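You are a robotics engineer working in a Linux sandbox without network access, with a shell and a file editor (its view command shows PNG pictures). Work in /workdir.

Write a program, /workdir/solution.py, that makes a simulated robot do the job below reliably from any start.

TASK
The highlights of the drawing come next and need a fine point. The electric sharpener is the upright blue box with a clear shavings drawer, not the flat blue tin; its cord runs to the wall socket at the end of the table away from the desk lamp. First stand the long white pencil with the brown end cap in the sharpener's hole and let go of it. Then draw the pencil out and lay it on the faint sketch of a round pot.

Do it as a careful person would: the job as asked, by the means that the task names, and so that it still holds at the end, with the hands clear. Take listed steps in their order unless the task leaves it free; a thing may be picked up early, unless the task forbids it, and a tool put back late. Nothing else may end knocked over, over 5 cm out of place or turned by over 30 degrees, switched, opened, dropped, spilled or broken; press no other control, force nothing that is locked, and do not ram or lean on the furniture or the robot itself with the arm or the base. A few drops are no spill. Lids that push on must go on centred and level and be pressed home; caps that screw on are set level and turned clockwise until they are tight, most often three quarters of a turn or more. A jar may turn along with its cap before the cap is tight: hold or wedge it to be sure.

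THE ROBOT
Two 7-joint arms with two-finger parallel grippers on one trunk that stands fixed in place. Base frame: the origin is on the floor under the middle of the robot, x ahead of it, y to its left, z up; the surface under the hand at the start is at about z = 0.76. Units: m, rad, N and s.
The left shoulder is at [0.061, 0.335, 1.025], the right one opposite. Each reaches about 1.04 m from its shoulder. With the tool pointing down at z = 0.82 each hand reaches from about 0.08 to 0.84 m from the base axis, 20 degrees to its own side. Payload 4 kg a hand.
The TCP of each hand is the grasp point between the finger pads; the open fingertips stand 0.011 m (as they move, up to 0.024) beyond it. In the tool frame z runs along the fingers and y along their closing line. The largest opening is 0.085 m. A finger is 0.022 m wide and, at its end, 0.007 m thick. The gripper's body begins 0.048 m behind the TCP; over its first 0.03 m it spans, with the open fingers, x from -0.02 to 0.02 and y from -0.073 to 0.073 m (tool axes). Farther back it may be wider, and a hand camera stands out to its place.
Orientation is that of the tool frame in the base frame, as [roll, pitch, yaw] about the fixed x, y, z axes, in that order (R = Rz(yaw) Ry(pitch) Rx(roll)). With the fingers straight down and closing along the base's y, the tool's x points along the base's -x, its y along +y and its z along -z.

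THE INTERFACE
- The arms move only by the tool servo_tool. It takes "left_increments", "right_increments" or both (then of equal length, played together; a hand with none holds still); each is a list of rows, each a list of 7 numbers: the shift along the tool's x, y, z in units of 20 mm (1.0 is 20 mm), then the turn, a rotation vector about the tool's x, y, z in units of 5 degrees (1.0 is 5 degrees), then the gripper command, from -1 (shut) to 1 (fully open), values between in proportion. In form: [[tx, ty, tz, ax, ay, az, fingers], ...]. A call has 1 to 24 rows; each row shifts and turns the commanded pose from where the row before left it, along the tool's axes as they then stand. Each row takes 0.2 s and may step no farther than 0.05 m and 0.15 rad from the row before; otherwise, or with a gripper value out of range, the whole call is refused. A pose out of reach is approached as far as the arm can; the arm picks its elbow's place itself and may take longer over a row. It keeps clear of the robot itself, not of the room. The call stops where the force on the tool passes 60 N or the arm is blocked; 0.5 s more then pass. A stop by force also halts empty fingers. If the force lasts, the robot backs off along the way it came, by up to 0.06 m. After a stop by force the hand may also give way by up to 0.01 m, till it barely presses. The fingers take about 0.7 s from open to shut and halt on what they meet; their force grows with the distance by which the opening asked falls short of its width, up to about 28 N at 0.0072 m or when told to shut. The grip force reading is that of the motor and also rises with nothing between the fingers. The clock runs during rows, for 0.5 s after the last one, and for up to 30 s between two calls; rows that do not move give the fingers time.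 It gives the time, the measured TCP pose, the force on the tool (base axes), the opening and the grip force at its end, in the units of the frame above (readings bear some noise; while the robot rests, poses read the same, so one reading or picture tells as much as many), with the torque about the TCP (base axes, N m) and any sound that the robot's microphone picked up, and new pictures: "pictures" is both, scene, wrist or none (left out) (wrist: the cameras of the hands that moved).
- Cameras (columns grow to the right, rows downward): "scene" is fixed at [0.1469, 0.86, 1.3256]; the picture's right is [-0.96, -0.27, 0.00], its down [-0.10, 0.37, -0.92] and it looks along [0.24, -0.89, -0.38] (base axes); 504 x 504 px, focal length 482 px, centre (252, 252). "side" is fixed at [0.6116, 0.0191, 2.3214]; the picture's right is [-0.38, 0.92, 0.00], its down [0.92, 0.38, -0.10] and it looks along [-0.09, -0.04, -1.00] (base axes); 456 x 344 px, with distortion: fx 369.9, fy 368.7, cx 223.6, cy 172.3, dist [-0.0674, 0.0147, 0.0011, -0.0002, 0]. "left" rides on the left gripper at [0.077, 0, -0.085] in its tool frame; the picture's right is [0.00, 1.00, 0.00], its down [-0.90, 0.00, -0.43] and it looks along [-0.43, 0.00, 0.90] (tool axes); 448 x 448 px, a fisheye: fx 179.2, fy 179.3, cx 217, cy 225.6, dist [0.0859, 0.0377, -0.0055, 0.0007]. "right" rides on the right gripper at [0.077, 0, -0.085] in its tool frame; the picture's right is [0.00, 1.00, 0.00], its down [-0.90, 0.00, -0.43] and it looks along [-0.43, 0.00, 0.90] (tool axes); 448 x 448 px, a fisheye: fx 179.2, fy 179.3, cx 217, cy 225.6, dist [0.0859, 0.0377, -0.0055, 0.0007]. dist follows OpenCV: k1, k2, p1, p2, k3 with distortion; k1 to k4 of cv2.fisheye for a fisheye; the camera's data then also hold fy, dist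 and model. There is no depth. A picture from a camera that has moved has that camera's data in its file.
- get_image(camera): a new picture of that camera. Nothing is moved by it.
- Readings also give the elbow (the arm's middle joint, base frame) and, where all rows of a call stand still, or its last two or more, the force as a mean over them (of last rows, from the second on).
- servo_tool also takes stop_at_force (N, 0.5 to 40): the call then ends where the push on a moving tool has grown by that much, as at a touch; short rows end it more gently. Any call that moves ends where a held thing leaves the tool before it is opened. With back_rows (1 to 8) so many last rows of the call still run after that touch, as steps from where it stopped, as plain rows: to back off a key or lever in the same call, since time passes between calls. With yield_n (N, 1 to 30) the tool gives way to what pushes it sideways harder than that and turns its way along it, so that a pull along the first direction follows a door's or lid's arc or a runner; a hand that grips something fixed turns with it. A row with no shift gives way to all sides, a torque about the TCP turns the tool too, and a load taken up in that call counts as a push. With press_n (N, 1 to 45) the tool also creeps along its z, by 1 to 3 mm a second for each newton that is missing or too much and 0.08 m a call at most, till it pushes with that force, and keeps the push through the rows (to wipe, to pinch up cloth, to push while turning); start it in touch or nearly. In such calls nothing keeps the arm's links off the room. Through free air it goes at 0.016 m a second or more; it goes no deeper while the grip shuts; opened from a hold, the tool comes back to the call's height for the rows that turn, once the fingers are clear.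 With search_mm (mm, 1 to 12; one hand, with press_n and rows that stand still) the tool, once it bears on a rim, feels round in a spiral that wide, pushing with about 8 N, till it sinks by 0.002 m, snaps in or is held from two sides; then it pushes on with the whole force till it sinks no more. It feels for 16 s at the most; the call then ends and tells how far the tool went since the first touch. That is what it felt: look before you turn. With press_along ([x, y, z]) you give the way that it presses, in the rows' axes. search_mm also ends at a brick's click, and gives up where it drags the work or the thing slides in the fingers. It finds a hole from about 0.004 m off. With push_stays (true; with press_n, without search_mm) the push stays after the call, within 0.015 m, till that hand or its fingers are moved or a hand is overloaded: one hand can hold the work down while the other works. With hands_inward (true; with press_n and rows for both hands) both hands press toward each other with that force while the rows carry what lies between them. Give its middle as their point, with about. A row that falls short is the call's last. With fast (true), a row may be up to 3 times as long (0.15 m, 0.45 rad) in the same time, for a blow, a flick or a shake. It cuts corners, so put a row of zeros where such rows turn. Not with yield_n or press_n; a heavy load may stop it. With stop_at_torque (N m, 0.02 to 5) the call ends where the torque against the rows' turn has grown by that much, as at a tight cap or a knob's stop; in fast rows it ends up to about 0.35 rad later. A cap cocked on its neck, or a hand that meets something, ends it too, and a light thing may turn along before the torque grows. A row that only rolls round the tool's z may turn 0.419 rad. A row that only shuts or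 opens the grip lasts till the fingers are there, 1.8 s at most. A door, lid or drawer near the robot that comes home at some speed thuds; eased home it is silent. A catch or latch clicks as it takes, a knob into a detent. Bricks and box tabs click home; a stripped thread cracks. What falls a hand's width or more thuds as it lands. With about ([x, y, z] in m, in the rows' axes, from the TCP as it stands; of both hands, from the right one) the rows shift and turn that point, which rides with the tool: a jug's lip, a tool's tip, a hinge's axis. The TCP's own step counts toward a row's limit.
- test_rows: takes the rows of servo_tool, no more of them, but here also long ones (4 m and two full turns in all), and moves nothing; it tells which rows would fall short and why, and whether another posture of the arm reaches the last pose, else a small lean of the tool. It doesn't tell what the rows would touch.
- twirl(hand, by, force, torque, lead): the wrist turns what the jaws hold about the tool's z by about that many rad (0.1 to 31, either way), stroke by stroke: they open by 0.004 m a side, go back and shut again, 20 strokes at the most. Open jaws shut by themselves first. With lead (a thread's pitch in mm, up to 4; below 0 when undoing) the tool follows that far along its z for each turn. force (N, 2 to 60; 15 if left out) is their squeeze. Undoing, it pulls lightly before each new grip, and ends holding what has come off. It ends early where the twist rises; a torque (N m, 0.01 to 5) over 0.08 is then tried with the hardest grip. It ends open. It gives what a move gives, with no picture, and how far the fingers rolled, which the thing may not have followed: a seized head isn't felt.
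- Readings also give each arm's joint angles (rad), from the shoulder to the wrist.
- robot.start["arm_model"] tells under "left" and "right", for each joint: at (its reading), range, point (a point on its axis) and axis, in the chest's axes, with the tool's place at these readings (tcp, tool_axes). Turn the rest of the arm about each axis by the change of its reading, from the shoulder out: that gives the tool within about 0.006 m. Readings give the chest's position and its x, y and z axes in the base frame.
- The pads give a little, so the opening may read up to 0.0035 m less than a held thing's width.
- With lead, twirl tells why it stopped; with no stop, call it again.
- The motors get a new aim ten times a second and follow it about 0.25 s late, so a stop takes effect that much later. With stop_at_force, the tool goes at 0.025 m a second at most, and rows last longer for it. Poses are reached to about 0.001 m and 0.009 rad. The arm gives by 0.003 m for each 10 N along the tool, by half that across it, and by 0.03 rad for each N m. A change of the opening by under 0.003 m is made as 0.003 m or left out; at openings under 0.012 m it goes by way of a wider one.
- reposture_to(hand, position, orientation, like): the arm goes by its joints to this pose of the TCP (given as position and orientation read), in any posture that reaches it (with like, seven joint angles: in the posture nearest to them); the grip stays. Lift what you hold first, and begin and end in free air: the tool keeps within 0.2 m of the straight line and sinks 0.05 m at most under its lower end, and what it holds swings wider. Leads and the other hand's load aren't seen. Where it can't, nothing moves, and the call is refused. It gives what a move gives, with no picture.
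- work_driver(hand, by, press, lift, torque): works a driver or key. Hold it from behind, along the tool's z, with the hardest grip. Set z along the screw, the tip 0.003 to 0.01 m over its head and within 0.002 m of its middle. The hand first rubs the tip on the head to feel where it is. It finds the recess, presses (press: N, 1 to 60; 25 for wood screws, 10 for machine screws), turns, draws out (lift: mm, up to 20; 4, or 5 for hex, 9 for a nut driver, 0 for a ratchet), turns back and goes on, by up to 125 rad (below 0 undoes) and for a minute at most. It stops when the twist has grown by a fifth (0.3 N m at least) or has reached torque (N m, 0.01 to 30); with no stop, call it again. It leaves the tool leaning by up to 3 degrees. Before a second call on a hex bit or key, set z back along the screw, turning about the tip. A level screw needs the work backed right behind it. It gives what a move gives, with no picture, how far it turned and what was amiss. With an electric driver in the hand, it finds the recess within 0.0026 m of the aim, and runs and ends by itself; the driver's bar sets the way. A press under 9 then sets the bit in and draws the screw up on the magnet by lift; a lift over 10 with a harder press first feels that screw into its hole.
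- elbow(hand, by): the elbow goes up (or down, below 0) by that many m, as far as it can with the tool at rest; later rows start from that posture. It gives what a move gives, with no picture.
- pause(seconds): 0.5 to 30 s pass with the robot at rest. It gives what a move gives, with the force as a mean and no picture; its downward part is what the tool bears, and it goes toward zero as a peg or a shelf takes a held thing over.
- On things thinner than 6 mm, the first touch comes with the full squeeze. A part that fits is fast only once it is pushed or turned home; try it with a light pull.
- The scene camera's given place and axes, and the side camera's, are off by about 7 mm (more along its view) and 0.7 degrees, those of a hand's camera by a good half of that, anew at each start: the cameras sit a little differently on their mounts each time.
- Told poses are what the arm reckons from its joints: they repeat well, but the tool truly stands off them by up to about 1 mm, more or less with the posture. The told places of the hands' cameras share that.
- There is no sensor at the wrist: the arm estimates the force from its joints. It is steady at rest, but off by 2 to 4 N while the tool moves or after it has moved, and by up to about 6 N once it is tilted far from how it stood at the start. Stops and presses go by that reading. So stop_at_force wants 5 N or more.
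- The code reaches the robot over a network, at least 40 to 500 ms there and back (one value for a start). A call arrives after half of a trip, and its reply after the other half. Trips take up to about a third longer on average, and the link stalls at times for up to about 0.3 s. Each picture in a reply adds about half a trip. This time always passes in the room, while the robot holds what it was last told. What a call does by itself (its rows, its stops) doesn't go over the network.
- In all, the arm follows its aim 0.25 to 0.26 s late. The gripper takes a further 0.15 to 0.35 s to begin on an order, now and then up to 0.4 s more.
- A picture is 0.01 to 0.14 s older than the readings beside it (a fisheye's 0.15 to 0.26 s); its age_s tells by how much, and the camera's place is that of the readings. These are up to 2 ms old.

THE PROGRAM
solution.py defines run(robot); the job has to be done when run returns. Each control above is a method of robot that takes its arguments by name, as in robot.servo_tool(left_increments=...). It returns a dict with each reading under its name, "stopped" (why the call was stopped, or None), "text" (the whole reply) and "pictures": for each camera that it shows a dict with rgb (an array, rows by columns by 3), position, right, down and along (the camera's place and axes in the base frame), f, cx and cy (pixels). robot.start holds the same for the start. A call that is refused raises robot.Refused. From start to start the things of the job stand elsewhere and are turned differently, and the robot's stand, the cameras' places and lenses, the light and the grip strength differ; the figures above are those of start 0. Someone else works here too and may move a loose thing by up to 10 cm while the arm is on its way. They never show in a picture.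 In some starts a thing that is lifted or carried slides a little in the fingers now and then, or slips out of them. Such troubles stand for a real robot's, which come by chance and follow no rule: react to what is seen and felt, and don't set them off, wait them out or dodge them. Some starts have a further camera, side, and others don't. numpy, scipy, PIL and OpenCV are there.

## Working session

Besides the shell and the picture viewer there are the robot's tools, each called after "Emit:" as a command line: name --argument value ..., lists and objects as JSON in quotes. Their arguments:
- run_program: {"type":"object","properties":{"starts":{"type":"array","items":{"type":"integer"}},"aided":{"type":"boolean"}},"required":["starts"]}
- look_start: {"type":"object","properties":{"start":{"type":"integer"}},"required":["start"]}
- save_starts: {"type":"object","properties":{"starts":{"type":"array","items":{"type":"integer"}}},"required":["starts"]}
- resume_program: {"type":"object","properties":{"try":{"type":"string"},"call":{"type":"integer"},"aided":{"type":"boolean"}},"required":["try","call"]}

Start 0 reads:
time_s: 0.0
left_position: [0.4493, 0.1009, 1.1077]
left_orientation: [-3.142, 0.002, 3.141]
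left_ft_force: [0.0, 0.0, 0.0]
left_ft_torque: [0.0, 0.0, 0.0]
left_width: 0.0853
left_grasp_force: 0.1
left_joint angles: [0.253, 0.365, -0.431, 1.244, 0.152, 1.562, 2.48]
left_elbow: [0.2049, 0.299, 1.4188]
right_position: [0.4032, -0.2224, 1.1083]
right_orientation: [3.141, 0.002, 3.14]
right_ft_force: [0.0, 0.0, 0.0]
right_ft_torque: [0.0, 0.0, 0.0]
right_width: 0.0853
right_grasp_force: 0.0
right_joint angles: [-0.661, 0.33, -1.318, 1.515, 0.319, 1.541, 2.489]
right_elbow: [0.1571, -0.4182, 1.425]
chest position: [0.0, -0.0, 1.0247]
chest axes: [[1.0, -0.0002, 0.0], [0.0002, 1.0, 0.0], [0.0, 0.0, 1.0]]
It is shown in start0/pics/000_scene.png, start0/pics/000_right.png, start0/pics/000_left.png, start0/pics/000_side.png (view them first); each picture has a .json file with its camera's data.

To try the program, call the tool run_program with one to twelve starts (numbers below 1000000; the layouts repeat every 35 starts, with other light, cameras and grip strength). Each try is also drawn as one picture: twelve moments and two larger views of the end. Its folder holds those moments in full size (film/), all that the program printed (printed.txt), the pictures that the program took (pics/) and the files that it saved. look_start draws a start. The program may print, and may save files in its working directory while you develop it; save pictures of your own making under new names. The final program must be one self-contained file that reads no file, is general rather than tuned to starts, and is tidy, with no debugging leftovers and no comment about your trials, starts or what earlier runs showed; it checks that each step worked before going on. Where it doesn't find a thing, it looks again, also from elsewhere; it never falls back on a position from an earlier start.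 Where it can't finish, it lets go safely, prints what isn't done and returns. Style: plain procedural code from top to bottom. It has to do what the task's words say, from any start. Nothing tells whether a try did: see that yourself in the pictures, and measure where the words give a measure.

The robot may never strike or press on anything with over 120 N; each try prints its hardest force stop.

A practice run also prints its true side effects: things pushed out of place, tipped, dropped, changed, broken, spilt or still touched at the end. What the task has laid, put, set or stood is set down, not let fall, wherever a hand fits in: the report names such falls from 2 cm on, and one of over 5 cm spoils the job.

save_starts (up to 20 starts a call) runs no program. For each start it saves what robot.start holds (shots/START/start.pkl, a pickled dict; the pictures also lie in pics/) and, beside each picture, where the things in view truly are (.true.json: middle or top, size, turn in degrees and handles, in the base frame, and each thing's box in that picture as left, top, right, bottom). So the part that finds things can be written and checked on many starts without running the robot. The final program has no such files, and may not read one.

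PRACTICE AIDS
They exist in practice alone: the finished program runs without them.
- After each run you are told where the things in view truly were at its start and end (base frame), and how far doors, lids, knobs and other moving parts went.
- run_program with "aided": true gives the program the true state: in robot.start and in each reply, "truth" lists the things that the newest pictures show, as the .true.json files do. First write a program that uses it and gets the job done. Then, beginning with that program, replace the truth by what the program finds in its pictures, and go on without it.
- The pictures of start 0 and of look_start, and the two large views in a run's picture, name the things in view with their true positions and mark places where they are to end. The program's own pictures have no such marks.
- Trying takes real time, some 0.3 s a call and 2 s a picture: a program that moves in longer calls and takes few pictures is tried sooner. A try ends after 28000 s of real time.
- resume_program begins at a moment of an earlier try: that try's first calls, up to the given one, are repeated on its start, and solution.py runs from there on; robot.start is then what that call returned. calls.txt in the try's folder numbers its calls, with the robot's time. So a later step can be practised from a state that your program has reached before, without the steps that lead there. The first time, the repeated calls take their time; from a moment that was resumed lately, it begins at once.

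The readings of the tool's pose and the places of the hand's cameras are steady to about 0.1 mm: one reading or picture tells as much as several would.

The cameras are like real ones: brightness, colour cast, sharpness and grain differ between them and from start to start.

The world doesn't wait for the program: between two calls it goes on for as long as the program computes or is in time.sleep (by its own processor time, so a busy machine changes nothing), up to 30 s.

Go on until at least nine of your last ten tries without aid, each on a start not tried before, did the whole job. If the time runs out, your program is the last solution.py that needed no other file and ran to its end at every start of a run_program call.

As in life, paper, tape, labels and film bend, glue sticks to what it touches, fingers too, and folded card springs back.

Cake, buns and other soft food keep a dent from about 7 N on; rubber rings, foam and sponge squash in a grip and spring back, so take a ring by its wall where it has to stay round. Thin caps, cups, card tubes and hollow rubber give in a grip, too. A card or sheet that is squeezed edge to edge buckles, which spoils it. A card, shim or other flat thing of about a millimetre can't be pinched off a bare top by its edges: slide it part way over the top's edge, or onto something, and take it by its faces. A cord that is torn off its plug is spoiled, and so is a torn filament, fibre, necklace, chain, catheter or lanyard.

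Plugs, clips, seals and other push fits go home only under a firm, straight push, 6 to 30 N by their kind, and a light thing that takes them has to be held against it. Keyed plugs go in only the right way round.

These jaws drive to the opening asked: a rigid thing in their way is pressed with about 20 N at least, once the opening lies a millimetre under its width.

```bash
cd /workdir; ls -laR . | head -50; cat start0/pics/*.json; nproc; python3 -c "import cv2, scipy, numpy; print(cv2.__version__, scipy.__version__, numpy.__version__)"; pip list 2>/dev/null
```

```text
.:
total 16
drwxr-xr-x  4 agent agent 4096 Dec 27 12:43 .
drwxr-xr-x 22 root  root  4096 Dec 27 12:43 ..
drwxr-xr-x  2 agent agent 4096 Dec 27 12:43 pics
drwxr-xr-x  3 agent agent 4096 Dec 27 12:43 start0

./pics:
total 8
drwxr-xr-x 2 agent agent 4096 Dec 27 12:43 .
drwxr-xr-x 4 agent agent 4096 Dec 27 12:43 ..

./start0:
total 12
drwxr-xr-x 3 agent agent 4096 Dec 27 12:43 .
drwxr-xr-x 4 agent agent 4096 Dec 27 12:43 ..
drwxr-xr-x 2 agent agent 4096 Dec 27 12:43 pics

./start0/pics:
total 1292
drwxr-xr-x 2 agent agent   4096 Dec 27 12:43 .
drwxr-xr-x 3 agent agent   4096 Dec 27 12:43 ..
-rw-r--r-- 1 agent agent    270 Jan  1  1970 000_left.json
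-rw-r--r-- 1 agent agent 311160 Jan  1  1970 000_left.png
-rw-r--r-- 1 agent agent    273 Jan  1  1970 000_right.json
-rw-r--r-- 1 agent agent 294244 Jan  1  1970 000_right.png
-rw-r--r-- 1 agent agent    195 Jan  1  1970 000_scene.json
-rw-r--r-- 1 agent agent 428958 Jan  1  1970 000_scene.png
-rw-r--r-- 1 agent agent    275 Jan  1  1970 000_side.json
-rw-r--r-- 1 agent agent 260440 Jan  1  1970 000_side.png
{"position": [0.3718, 0.1004, 1.1917], "right": [-0.0009, 1.0, 0.0006], "down": [0.9018, 0.0005, 0.4322], "along": [0.4322, 0.001, -0.9018], "f": 179.2, "cx": 217.0, "cy": 225.6, "fy": 179.3, "dist": [0.0859, 0.0377, -0.0055, 0.0007], "model": "fisheye", "age_s": 0.179}{"position": [0.3271, -0.2221, 1.1939], "right": [0.0006, 1.0, 0.0001], "down": [0.9014, -0.0005, 0.4329], "along": [0.4329, -0.0002, -0.9014], "f": 179.2, "cx": 217.0, "cy": 225.6, "fy": 179.3, "dist": [0.0859, 0.0377, -0.0055, 0.0007], "model": "fisheye", "age_s": 0.153}{"position": [0.1469, 0.86, 1.3256], "right": [-0.9642, -0.2651, 0.0], "down": [-0.1014, 0.3688, -0.924], "along": [0.245, -0.8909, -0.3825], "f": 481.7, "cx": 252.0, "cy": 252.0, "age_s": 0.104}{"position": [0.6116, 0.0191, 2.3214], "right": [-0.3841, 0.9233, 0.0], "down": [0.919, 0.3822, -0.0969], "along": [-0.0895, -0.0372, -0.9953], "f": 369.9, "cx": 223.6, "cy": 172.3, "fy": 368.7, "dist": [-0.0674, 0.0147, 0.0011, -0.0002, 0], "model": "radial", "age_s": 0.06}2
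4.12.0 1.16.1 2.3.5
```

View /workdir/start0/pics/000_scene.png

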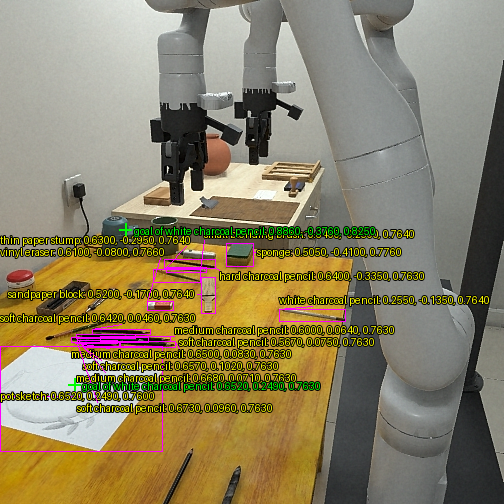

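View /workdir/start0/pics/000_right.png

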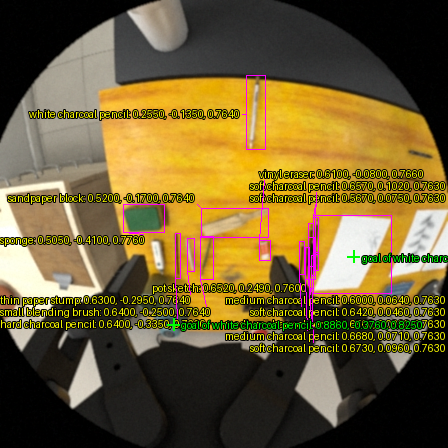

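View /workdir/start0/pics/000_left.png

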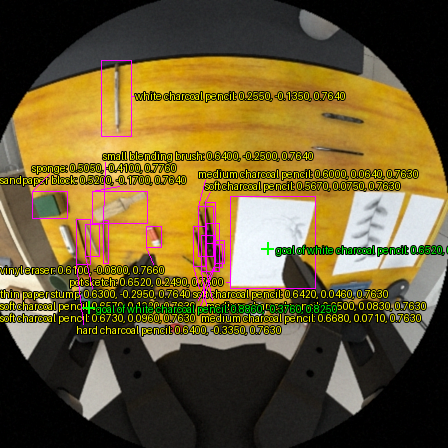

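View /workdir/start0/pics/000_side.png

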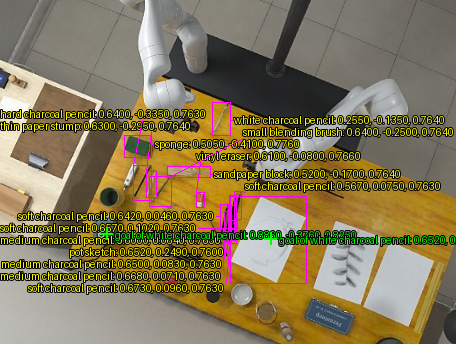

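Emit:
save_starts --starts '[0,1,2,3,4,5,6,7,8,9,10,11,12,13,14,15,16,17,18,19]'

```text
shots/0: start.pkl, pics/000_scene.true.json, pics/000_right.true.json, pics/000_left.true.json, pics/000_side.true.json
shots/1: start.pkl, pics/000_scene.true.json, pics/000_right.true.json, pics/000_left.true.json, pics/000_side.true.json
shots/2: start.pkl, pics/000_scene.true.json, pics/000_right.true.json, pics/000_left.true.json, pics/000_side.true.json
shots/3: start.pkl, pics/000_scene.true.json, pics/000_right.true.json, pics/000_left.true.json, pics/000_side.true.json
shots/4: start.pkl, pics/000_scene.true.json, pics/000_right.true.json, pics/000_left.true.json, pics/000_side.true.json
shots/5: start.pkl, pics/000_scene.true.json, pics/000_right.true.json, pics/000_left.true.json, pics/000_side.true.json
shots/6: start.pkl, pics/000_scene.true.json, pics/000_right.true.json, pics/000_left.true.json, pics/000_side.true.json
shots/7: start.pkl, pics/000_scene.true.json, pics/000_right.true.json, pics/000_left.true.json, pics/000_side.true.json
shots/8: start.pkl, pics/000_scene.true.json, pics/000_right.true.json, pics/000_left.true.json, pics/000_side.true.json
shots/9: start.pkl, pics/000_scene.true.json, pics/000_right.true.json, pics/000_left.true.json, pics/000_side.true.json
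shots/10: start.pkl, pics/000_scene.true.json, pics/000_right.true.json, pics/000_left.true.json, pics/000_side.true.json
shots/11: start.pkl, pics/000_scene.true.json, pics/000_right.true.json, pics/000_left.true.json, pics/000_side.true.json
shots/12: start.pkl, pics/000_scene.true.json, pics/000_right.true.json, pics/000_left.true.json, pics/000_side.true.json
shots/13: start.pkl, pics/000_scene.true.json, pics/000_right.true.json, pics/000_left.true.json, pics/000_side.true.json
shots/14: start.pkl, pics/000_scene.true.json, pics/000_right.true.json, pics/000_left.true.json, pics/000_side.true.json
shots/15: start.pkl, pics/000_scene.true.json, pics/000_right.true.json, pics/000_left.true.json, pics/000_side.true.json
shots/16: start.pkl, pics/000_scene.true.json, pics/000_right.true.json, pics/000_left.true.json, pics/000_side.true.json
shots/17: start.pkl, pics/000_scene.true.json, pics/000_right.true.json, pics/000_left.true.json, pics/000_side.true.json
shots/18: start.pkl, pics/000_scene.true.json, pics/000_right.true.json, pics/000_left.true.json, pics/000_side.true.json
shots/19: start.pkl, pics/000_scene.true.json, pics/000_right.true.json, pics/000_left.true.json, pics/000_side.true.json
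```

```bash
cd /workdir; ls shots/0 shots/0/pics; cat shots/0/pics/000_side.true.json; echo; python3 -c "
import pickle
d=pickle.load(open('shots/0/start.pkl','rb'))
for k,v in d.items():
    if k!='pictures': print(k, v)
    else:
        for c,p in v.items(): print(c,{a:(b if a!='rgb' else b.shape) for a,b in p.items()})
"
```

```text
shots/0:
pics
start.pkl

shots/0/pics:
000_left.json
000_left.png
000_left.true.json
000_right.json
000_right.png
000_right.true.json
000_scene.json
000_scene.png
000_scene.true.json
000_side.json
000_side.png
000_side.true.json
{"time_s": 0.0, "things": [{"name": "white charcoal pencil", "centre": [0.255, -0.135, 0.764], "size": [0.162, 0.007, 0.007], "yaw": -4.0, "tilt": 0, "foot_top_z": [0.76, 0.767], "box": [212, 102, 230, 135]}, {"name": "sharpener", "top": [0.886, -0.376, 0.825], "size": [0.009, 0.009], "yaw": -61.0}, {"name": "pot sketch", "centre": [0.652, 0.249, 0.76], "corners": [[0.805, 0.347, 0.76], [0.509, 0.361, 0.76], [0.499, 0.151, 0.76], [0.796, 0.138, 0.76]], "top_z": 0.76, "own_corners": [[0.509, 0.361, 0.76], [0.499, 0.151, 0.76], [0.796, 0.138, 0.76], [0.805, 0.347, 0.76]], "lies_open": 1.0, "box": [230, 196, 306, 283]}, {"name": "soft charcoal pencil", "centre": [0.567, 0.075, 0.763], "size": [0.123, 0.007, 0.007], "yaw": -170.0, "tilt": 0, "foot_top_z": [0.76, 0.767], "box": [234, 191, 241, 219]}, {"name": "sandpaper block", "centre": [0.52, -0.17, 0.764], "size": [0.18, 0.036, 0.009], "yaw": -70.0, "tilt": 0, "foot_top_z": [0.76, 0.769], "box": [167, 166, 210, 177]}, {"name": "medium charcoal pencil", "centre": [0.6, 0.064, 0.763], "size": [0.154, 0.007, 0.007], "yaw": -168.0, "tilt": 0, "foot_top_z": [0.76, 0.767], "box": [229, 195, 236, 229]}, {"name": "sponge", "centre": [0.505, -0.41, 0.776], "corners": [[0.538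, -0.453, 0.763], [0.532, -0.363, 0.763], [0.472, -0.367, 0.763], [0.478, -0.457, 0.777]], "top_z": 0.792, "box": [124, 135, 151, 157]}, {"name": "soft charcoal pencil", "centre": [0.642, 0.046, 0.763], "size": [0.131, 0.007, 0.007], "yaw": -170.0, "tilt": 0, "foot_top_z": [0.76, 0.767], "box": [220, 204, 228, 234]}, {"name": "medium charcoal pencil", "centre": [0.65, 0.083, 0.763], "size": [0.166, 0.007, 0.007], "yaw": -168.0, "tilt": 0, "foot_top_z": [0.76, 0.767], "box": [228, 205, 236, 243]}, {"name": "soft charcoal pencil", "centre": [0.657, 0.102, 0.763], "size": [0.081, 0.007, 0.007], "yaw": -163.0, "tilt": 0, "foot_top_z": [0.76, 0.767], "box": [234, 218, 237, 237]}, {"name": "medium charcoal pencil", "centre": [0.668, 0.071, 0.763], "size": [0.13, 0.007, 0.007], "yaw": 12.0, "tilt": 0, "foot_top_z": [0.76, 0.767], "box": [224, 211, 231, 242]}, {"name": "soft charcoal pencil", "centre": [0.673, 0.096, 0.763], "size": [0.085, 0.007, 0.007], "yaw": -168.0, "tilt": 0, "foot_top_z": [0.76, 0.767], "box": [230, 220, 235, 240]}, {"name": "vinyl eraser", "centre": [0.61, -0.08, 0.766], "size": [0.06, 0.022, 0.012], "yaw": 15.0, "tilt": 0, "foot_top_z": [0.76, 0.771], "box": [196, 192, 204, 207]}, {"name": "thin paper stump", "centre": [0.63, -0.295, 0.764], "size": [0.118, 0.007, 0.007], "yaw": 5.0, "tilt": 0, "foot_top_z": [0.76, 0.767], "box": [146, 171, 156, 197]}, {"name": "small blending brush", "centre": [0.64, -0.25, 0.764], "size": [0.157, 0.009, 0.009], "yaw": -13.0, "tilt": 0, "foot_top_z": [0.76, 0.769], "box": [149, 176, 171, 206]}, {"name": "hard charcoal pencil", "centre": [0.64, -0.335, 0.763], "size": [0.168, 0.007, 0.007], "yaw": -4.0, "tilt": 0, "foot_top_z": [0.76, 0.767], "box": [133, 165, 151, 200]}]}
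stopped None
text time_s: 0.0
left_position: [0.4493, 0.1009, 1.1077]
left_orientation: [-3.142, 0.002, 3.141]
left_ft_force: [0.0, 0.0, 0.0]
left_ft_torque: [0.0, 0.0, 0.0]
left_width: 0.0853
left_grasp_force: 0.1
left_joint angles: [0.253, 0.365, -0.431, 1.244, 0.152, 1.562, 2.48]
left_elbow: [0.2049, 0.299, 1.4188]
right_position: [0.4032, -0.2224, 1.1083]
right_orientation: [3.141, 0.002, 3.14]
right_ft_force: [0.0, 0.0, 0.0]
right_ft_torque: [0.0, 0.0, 0.0]
right_width: 0.0853
right_grasp_force: 0.0
right_joint angles: [-0.661, 0.33, -1.318, 1.515, 0.319, 1.541, 2.489]
right_elbow: [0.1571, -0.4182, 1.425]
chest position: [0.0, -0.0, 1.0247]
chest axes: [[1.0, -0.0002, 0.0], [0.0002, 1.0, 0.0], [0.0, 0.0, 1.0]]
time_s 0.0
left_position [0.4493, 0.1009, 1.1077]
left_orientation [-3.142, 0.002, 3.141]
left_ft_force [0.0, 0.0, 0.0]
left_ft_torque [0.0, 0.0, 0.0]
left_width 0.0853
left_grasp_force 0.1
left_joint angles [0.253, 0.365, -0.431, 1.244, 0.152, 1.562, 2.48]
left_elbow [0.2049, 0.299, 1.4188]
right_position [0.4032, -0.2224, 1.1083]
right_orientation [3.141, 0.002, 3.14]
right_ft_force [0.0, 0.0, 0.0]
right_ft_torque [0.0, 0.0, 0.0]
right_width 0.0853
right_grasp_force 0.0
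right_joint angles [-0.661, 0.33, -1.318, 1.515, 0.319, 1.541, 2.489]
right_elbow [0.1571, -0.4182, 1.425]
chest position [0.0, -0.0, 1.0247]
chest axes [[1.0, -0.0002, 0.0], [0.0002, 1.0, 0.0], [0.0, 0.0, 1.0]]
scene {'position': array([0.1469, 0.86  , 1.3256]), 'right': array([-0.9642, -0.2651,  0.    ]), 'down': array([-0.1014,  0.3688, -0.924 ]), 'along': array([ 0.245 , -0.8909, -0.3825]), 'f': 481.7, 'cx': 252.0, 'cy': 252.0, 'age_s': 0.104, 'rgb': (504, 504, 3)}
right {'position': array([ 0.3271, -0.2221,  1.1939]), 'right': array([6.e-04, 1.e+00, 1.e-04]), 'down': array([ 9.014e-01, -5.000e-04,  4.329e-01]), 'along': array([ 4.329e-01, -2.000e-04, -9.014e-01]), 'f': 179.2, 'cx': 217.0, 'cy': 225.6, 'fy': 179.3, 'dist': array([ 0.0859,  0.0377, -0.0055,  0.0007]), 'model': 'fisheye', 'age_s': 0.153, 'rgb': (448, 448, 3)}
left {'position': array([0.3718, 0.1004, 1.1917]), 'right': array([-9.e-04,  1.e+00,  6.e-04]), 'down': array([9.018e-01, 5.000e-04, 4.322e-01]), 'along': array([ 0.4322,  0.001 , -0.9018]), 'f': 179.2, 'cx': 217.0, 'cy': 225.6, 'fy': 179.3, 'dist': array([ 0.0859,  0.0377, -0.0055,  0.0007]), 'model': 'fisheye', 'age_s': 0.179, 'rgb': (448, 448, 3)}
side {'position': array([0.6116, 0.0191, 2.3214]), 'right': array([-0.3841,  0.9233,  0.    ]), 'down': array([ 0.919 ,  0.3822, -0.0969]), 'along': array([-0.0895, -0.0372, -0.9953]), 'f': 369.9, 'cx': 223.6, 'cy': 172.3, 'fy': 368.7, 'dist': array([-0.0674,  0.0147,  0.0011, -0.0002,  0.    ]), 'model': 'radial', 'age_s': 0.06, 'rgb': (344, 456, 3)}
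arm_model {'left': {'at': [0.25377, 0.36547, -0.4311, 1.24407, 0.15132, 1.56259, 2.48064], 'range': [[-3.05433, 3.05433], [-2.19911, 2.19911], [-3.05433, 3.05433], [0.03491, 2.53073], [-3.05433, 3.05433], [-2.04204, 2.04204], [-3.05433, 3.05433]], 'point': [[0.06, 0.33, -0.1284], [0.0613, 0.3352, 0.0], [0.1357, 0.3225, 0.1965], [0.2047, 0.2986, 0.3939], [0.3654, 0.1658, 0.3932], [0.4489, 0.1006, 0.3924], [0.449, 0.1006, 0.2249]], 'axis': [[0.0, 0.0, -1.0], [0.251, 0.968, 0.0], [0.346, -0.0897, 0.9339], [0.6058, 0.7815, -0.1494], [0.7896, -0.6136, -0.0079], [0.6136, 0.7896, 0.0014], [0.0012, 0.0008, -1.0]], 'slides': [False, False, False, False, False, False, False], 'tcp': [0.4492, 0.1007, 0.0829], 'tool_axes': [[-1.0, -0.0003, -0.0012], [-0.0003, 1.0, 0.0008], [0.0012, 0.0008, -1.0]]}, 'right': {'at': [-0.66148, 0.32987, -1.3179, 1.51512, 0.32009, 1.5406, 2.48866], 'range': [[-3.05433, 3.05433], [-2.19911, 2.19911], [-3.05433, 3.05433], [0.03491, 2.53073], [-3.05433, 3.05433], [-2.04204, 2.04204], [-3.05433, 3.05433]], 'point': [[0.06, -0.33, -0.1284], [0.0567, -0.3342, 0.0], [0.1066, -0.3811, 0.199], [0.1567, -0.4181, 0.4001], [0.3187, -0.2868, 0.3962], [0.4027, -0.2224, 0.3932], [0.4029, -0.2223, 0.2257]], 'axis': [[0.0, 0.0, 1.0], [0.6142, 0.7891, 0.0], [-0.2556, 0.1989, -0.9461], [-0.5692, 0.76, 0.3136], [-0.7945, -0.6067, 0.0283], [-0.6069, 0.7948, -0.001], [-0.002, -0.0003, 1.0]], 'slides': [False, False, False, False, False, False, False], 'tcp': [0.4032, -0.2222, 0.0837], 'tool_axes': [[-1.0, 0.0008, -0.002], [0.0008, 1.0, 0.0003], [0.002, 0.0003, -1.0]]}}
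```

```bash
cd /workdir; mkdir -p dev view; cat > dev/summ.py <<'E'
import pickle, json, glob, numpy as np, sys
for s in sorted(int(x.split('/')[-1]) for x in glob.glob('shots/*')):
    d=pickle.load(open(f'shots/{s}/start.pkl','rb'))
    th={}
    for f in glob.glob(f'shots/{s}/pics/*.true.json'):
        for t in json.load(open(f))['things']:
            th[t['name']]=t
    p=th.get('white charcoal pencil',{}); sh=th.get('sharpener',{}); k=th.get('pot sketch',{})
    print(s,'side' in d, 'pen',p.get('centre'),p.get('yaw'),p.get('size'),'sh',sh.get('top'),sh.get('yaw'),'sk',k.get('centre'),'L',d['left_position'],'R',d['right_position'], 'cam',d['scene']['position'])
E
python3 dev/summ.py
python3 -c "
import cv2,numpy as np
ims=[cv2.imread(f'shots/0/pics/000_{c}.png') for c in ['scene','side','left','right']]
for c,i in zip(['scene','side','left','right'],ims):
    cv2.imwrite(f'view/s0_{c}.png',cv2.resize(i,None,fx=2.2,fy=2.2,interpolation=cv2.INTER_CUBIC))
"
```

```text
Traceback (most recent call last):
  File "/workdir/dev/summ.py", line 9, in <module>
    print(s,'side' in d, 'pen',p.get('centre'),p.get('yaw'),p.get('size'),'sh',sh.get('top'),sh.get('yaw'),'sk',k.get('centre'),'L',d['left_position'],'R',d['right_position'], 'cam',d['scene']['position'])
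                                                                                                                                                                                      ~^^^^^^^^^
KeyError: 'scene'
```

View /workdir/view/s0_scene.png

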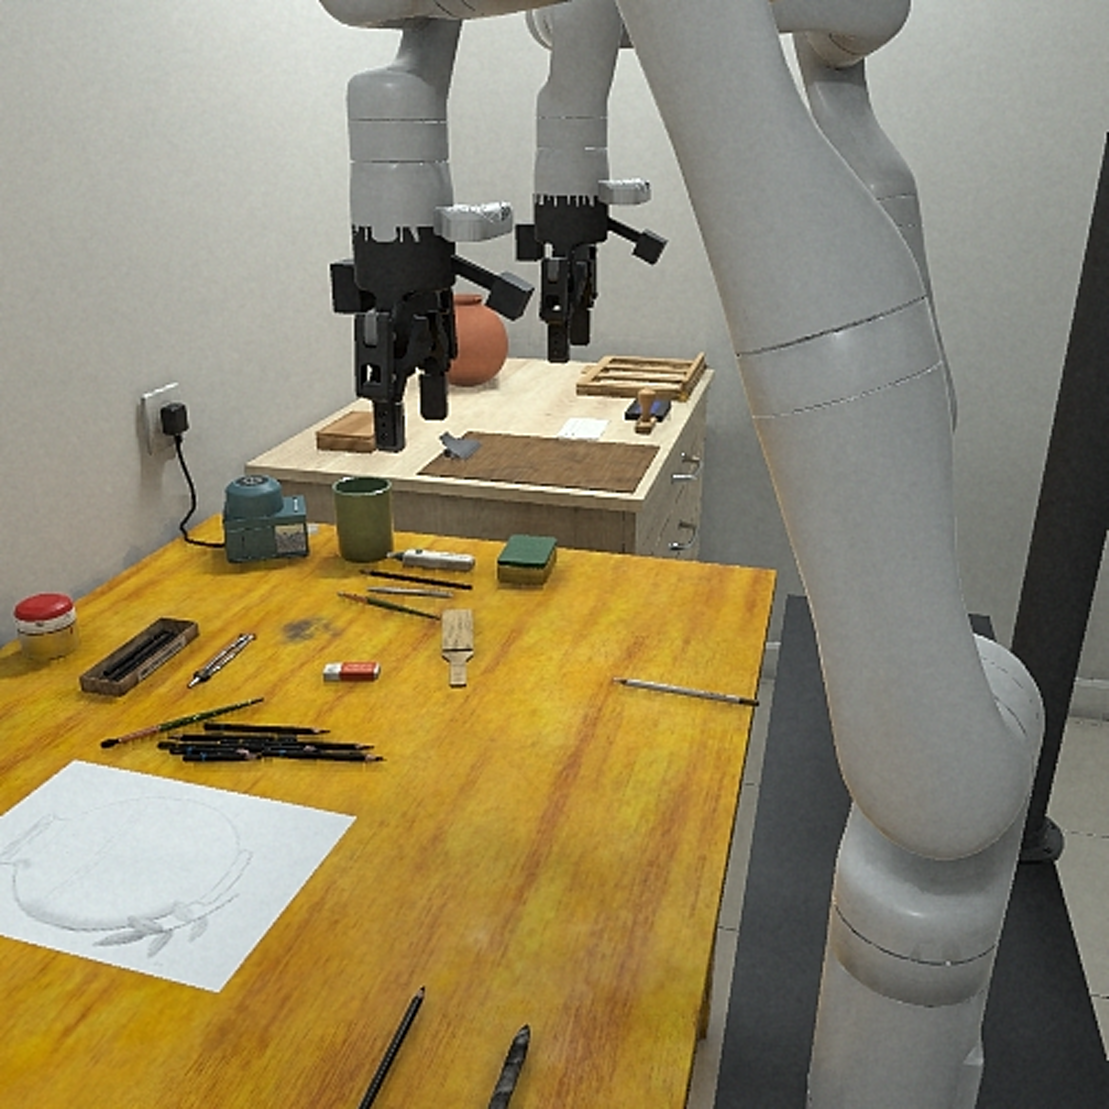

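View /workdir/view/s0_side.png

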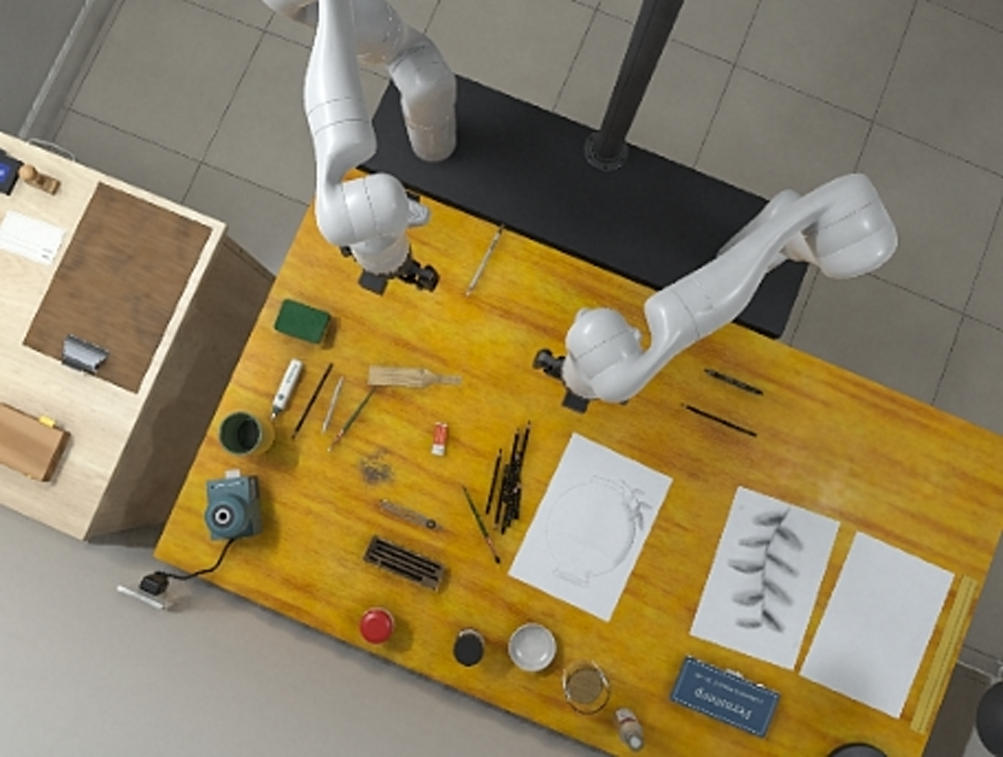

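View /workdir/view/s0_right.png

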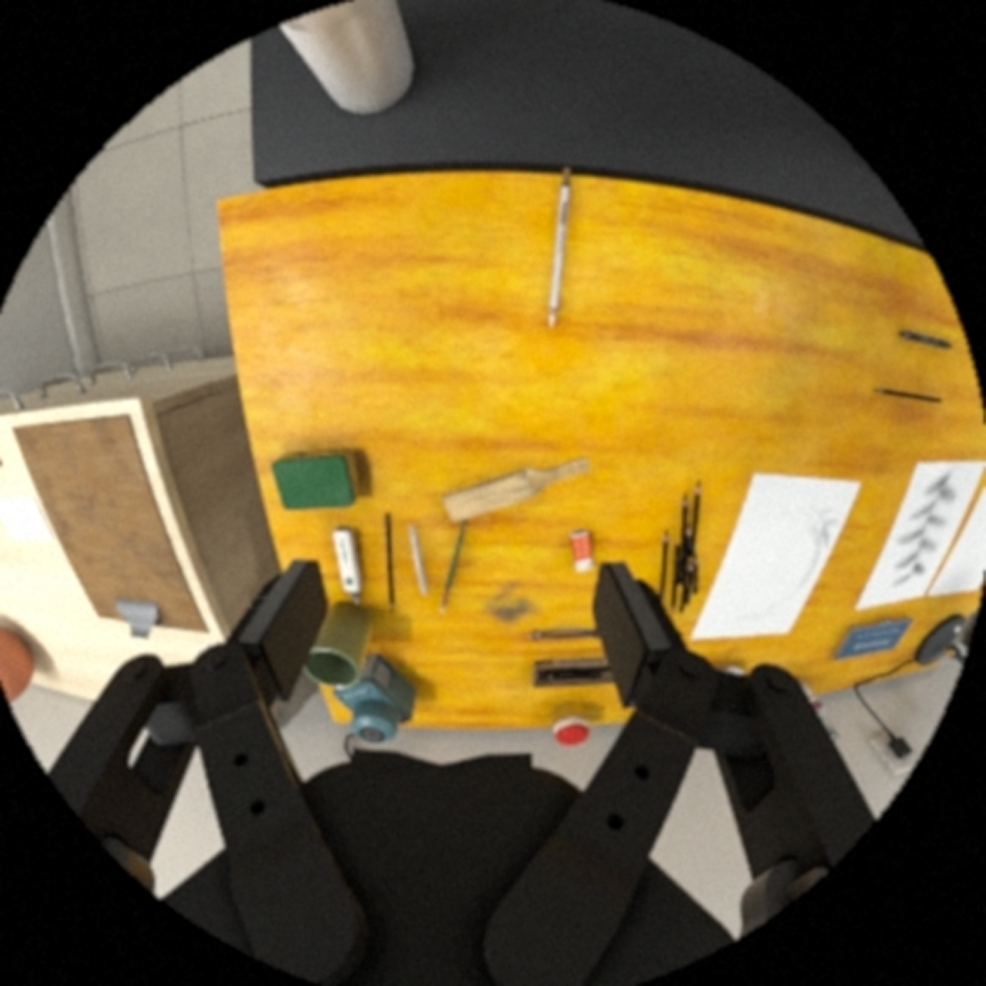

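```bash
cd /workdir; cat > dev/summ.py <<'E'
import pickle, json, glob, numpy as np, sys
for s in sorted(int(x.split('/')[-1]) for x in glob.glob('shots/*')):
    d=pickle.load(open(f'shots/{s}/start.pkl','rb'))
    th={}
    for f in glob.glob(f'shots/{s}/pics/*.true.json'):
        for t in json.load(open(f))['things']:
            th[t['name']]=t
    p=th.get('white charcoal pencil',{}); sh=th.get('sharpener',{}); k=th.get('pot sketch',{})
    P=d['pictures']
    print(s,list(P),'pen',p.get('centre'),p.get('yaw'),p.get('size'),'sh',sh.get('top'),sh.get('yaw'),'sk',k.get('centre'),'\n     L',d['left_position'],'R',d['right_position'], 'cam',P['scene']['position'], P['left']['f'], d['chest position'])
E
python3 dev/summ.py
python3 -c "
import cv2,numpy as np
for c,(w,h) in dict(scene=(400,400),side=(400,302),right=(400,400)).items():
    ims=[cv2.resize(cv2.imread(f'shots/{s}/pics/000_{c}.png'),(w,h),interpolation=cv2.INTER_AREA) for s in range(20)]
    cv2.imwrite(f'view/all_{c}.png',np.vstack([np.hstack(ims[i:i+5]) for i in range(0,20,5)]))
"
```

```text
0 ['scene', 'right', 'left', 'side'] pen [0.255, -0.135, 0.764] -4.0 [0.162, 0.007, 0.007] sh [0.886, -0.376, 0.825] -61.0 sk [0.652, 0.249, 0.76] 
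     L [0.4493, 0.1009, 1.1077] R [0.4032, -0.2224, 1.1083] cam [0.1469 0.86   1.3256] 179.2 [0.0, -0.0, 1.0247]
1 ['scene', 'right', 'left', 'side'] pen [0.35, 0.098, 0.764] -90.0 [0.162, 0.007, 0.007] sh [0.903, -0.174, 0.825] 145.0 sk [0.702, 0.299, 0.76] 
     L [0.388, 0.2474, 1.113] R [0.4431, -0.1225, 1.0961] cam [ 0.0715 -0.7407  1.2217] 179.2 [-0.0002, -0.0, 1.0247]
2 ['scene', 'right', 'left', 'side'] pen [0.303, -0.225, 0.764] 6.0 [0.162, 0.007, 0.007] sh [0.852, -0.313, 0.825] -104.0 sk [0.652, 0.199, 0.76] 
     L [0.5386, 0.0731, 1.0449] R [0.3989, -0.228, 1.103] cam [-0.0384 -0.8     1.2848] 179.2 [-0.0, -0.0001, 1.0247]
3 ['scene', 'right', 'left', 'side'] pen [0.521, -0.071, 0.764] 174.0 [0.162, 0.007, 0.007] sh [0.969, -0.311, 0.825] 166.0 sk [0.652, 0.199, 0.76] 
     L [0.4458, 0.1132, 1.0649] R [0.4652, -0.2813, 1.0805] cam [-0.1687 -0.962   1.3275] 179.2 [-0.0001, -0.0001, 1.0247]
4 ['scene', 'right', 'left', 'side'] pen [0.412, -0.242, 0.764] 123.0 [0.162, 0.007, 0.007] sh [0.998, -0.437, 0.825] 177.0 sk [0.652, 0.199, 0.76] 
     L [0.4579, 0.0407, 1.1459] R [0.4856, -0.3971, 1.104] cam [-0.1211 -0.7161  1.326 ] 179.2 [0.0001, -0.0, 1.025]
5 ['scene', 'right', 'left', 'side'] pen [0.258, 0.079, 0.764] -40.0 [0.162, 0.007, 0.007] sh [0.959, -0.385, 0.825] -142.0 sk [0.652, 0.299, 0.76] 
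     L [0.4381, 0.1391, 1.0926] R [0.4354, -0.1476, 1.0861] cam [0.3404 1.6725 1.5026] 179.2 [0.0, -0.0001, 1.0249]
6 ['scene', 'right', 'left', 'side'] pen [0.287, -0.18, 0.764] -75.0 [0.162, 0.007, 0.007] sh [0.971, -0.287, 0.825] -128.0 sk [0.652, 0.249, 0.76] 
     L [0.447, 0.1082, 1.1111] R [0.4159, -0.1959, 1.0867] cam [0.3744 0.9865 1.1313] 179.2 [0.0001, 0.0001, 1.0249]
7 ['scene', 'right', 'left', 'side'] pen [0.47, -0.045, 0.764] 12.0 [0.162, 0.007, 0.007] sh [0.981, -0.305, 0.825] -148.0 sk [0.652, 0.249, 0.76] 
     L [0.4215, 0.1832, 1.1176] R [0.4941, -0.2273, 1.0671] cam [ 0.0198 -0.7023  1.2973] 179.2 [0.0, -0.0001, 1.0248]
8 ['scene', 'right', 'left', 'side'] pen [0.314, 0.105, 0.764] -69.0 [0.162, 0.007, 0.007] sh [0.947, -0.384, 0.825] -9.0 sk [0.652, 0.299, 0.76] 
     L [0.4991, 0.2143, 1.0423] R [0.4288, -0.1678, 1.1117] cam [ 0.7617 -0.9584  1.3645] 179.2 [0.0002, -0.0002, 1.0249]
9 ['scene', 'right', 'left', 'side'] pen [0.397, -0.246, 0.764] 164.0 [0.162, 0.007, 0.007] sh [0.972, -0.355, 0.825] 156.0 sk [0.702, 0.249, 0.76] 
     L [0.4526, 0.0821, 1.0586] R [0.5016, -0.3556, 1.0641] cam [0.184  0.8099 1.3151] 179.2 [0.0, -0.0002, 1.0251]
10 ['scene', 'right', 'left', 'side'] pen [0.345, -0.054, 0.764] 23.0 [0.162, 0.007, 0.007] sh [0.883, -0.329, 0.825] 114.0 sk [0.652, 0.249, 0.76] 
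     L [0.4457, 0.1124, 1.1272] R [0.4634, -0.2835, 1.0493] cam [-0.0295  1.1101  1.3707] 179.2 [-0.0001, 0.0001, 1.0248]
11 ['scene', 'right', 'left', 'side'] pen [0.351, -0.231, 0.764] -19.0 [0.162, 0.007, 0.007] sh [0.95, -0.335, 0.825] 11.0 sk [0.702, 0.199, 0.76] 
     L [0.4462, 0.1116, 1.1093] R [0.4497, -0.3053, 1.0616] cam [ 0.7361 -0.9438  1.3245] 179.2 [0.0, 0.0001, 1.0247]
12 ['scene', 'right', 'left', 'side'] pen [0.259, -0.263, 0.764] -38.0 [0.162, 0.007, 0.007] sh [0.933, -0.391, 0.825] 120.0 sk [0.652, 0.249, 0.76] 
     L [0.4425, 0.1237, 1.1293] R [0.4255, -0.3389, 1.0851] cam [0.1078 0.8671 1.3164] 179.2 [-0.0, -0.0001, 1.0249]
13 ['scene', 'right', 'left', 'side'] pen [0.268, -0.223, 0.764] -96.0 [0.162, 0.007, 0.007] sh [0.985, -0.27, 0.825] -97.0 sk [0.652, 0.299, 0.76] 
     L [0.4352, 0.1487, 1.1052] R [0.468, -0.2755, 1.0651] cam [ 0.1453 -0.9288  1.1893] 179.2 [0.0, 0.0, 1.0247]
14 ['scene', 'right', 'left', 'side'] pen [0.366, -0.124, 0.764] 45.0 [0.162, 0.007, 0.007] sh [0.995, -0.219, 0.825] -87.0 sk [0.702, 0.249, 0.76] 
     L [0.5062, 0.1992, 1.0378] R [0.4252, -0.1759, 1.0691] cam [ 0.0315 -0.7636  1.2262] 179.2 [-0.0003, 0.0001, 1.0249]
15 ['scene', 'right', 'left', 'side'] pen [0.269, -0.102, 0.764] -39.0 [0.162, 0.007, 0.007] sh [0.919, -0.404, 0.825] -106.0 sk [0.652, 0.299, 0.76] 
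     L [0.4407, 0.1317, 1.0456] R [0.4015, -0.2242, 1.1085] cam [-0.051  -0.9126  1.2348] 179.2 [-0.0, 0.0001, 1.0249]
16 ['scene', 'right', 'left', 'side'] pen [0.38, 0.021, 0.764] -161.0 [0.162, 0.007, 0.007] sh [0.973, -0.347, 0.825] 42.0 sk [0.652, 0.249, 0.76] 
     L [0.4147, 0.1989, 1.0783] R [0.477, -0.2612, 1.0615] cam [0.3387 0.8654 1.2741] 179.2 [0.0, 0.0, 1.0249]
17 ['scene', 'right', 'left', 'side'] pen [0.28, 0.001, 0.764] 82.0 [0.162, 0.007, 0.007] sh [0.817, -0.227, 0.825] -46.0 sk [0.652, 0.249, 0.76] 
     L [0.4797, 0.2555, 1.0637] R [0.4241, -0.1769, 1.072] cam [-0.1881  1.1174  1.2082] 179.2 [0.0001, 0.0001, 1.0247]
18 ['scene', 'right', 'left', 'side'] pen [0.339, -0.07, 0.764] -163.0 [0.162, 0.007, 0.007] sh [0.971, -0.396, 0.825] -151.0 sk [0.652, 0.249, 0.76] 
     L [0.4345, 0.1495, 1.0606] R [0.421, -0.1849, 1.1081] cam [0.2098 0.8396 1.3127] 179.2 [0.0001, 0.0002, 1.0247]
19 ['scene', 'right', 'left', 'side'] pen [0.246, -0.13, 0.764] 150.0 [0.162, 0.007, 0.007] sh [0.858, -0.422, 0.825] 171.0 sk [0.652, 0.249, 0.76] 
     L [0.4434, 0.1225, 1.0506] R [0.3753, -0.2661, 1.1399] cam [-0.0562 -0.9364  1.2077] 179.2 [0.0002, 0.0001, 1.0248]
```

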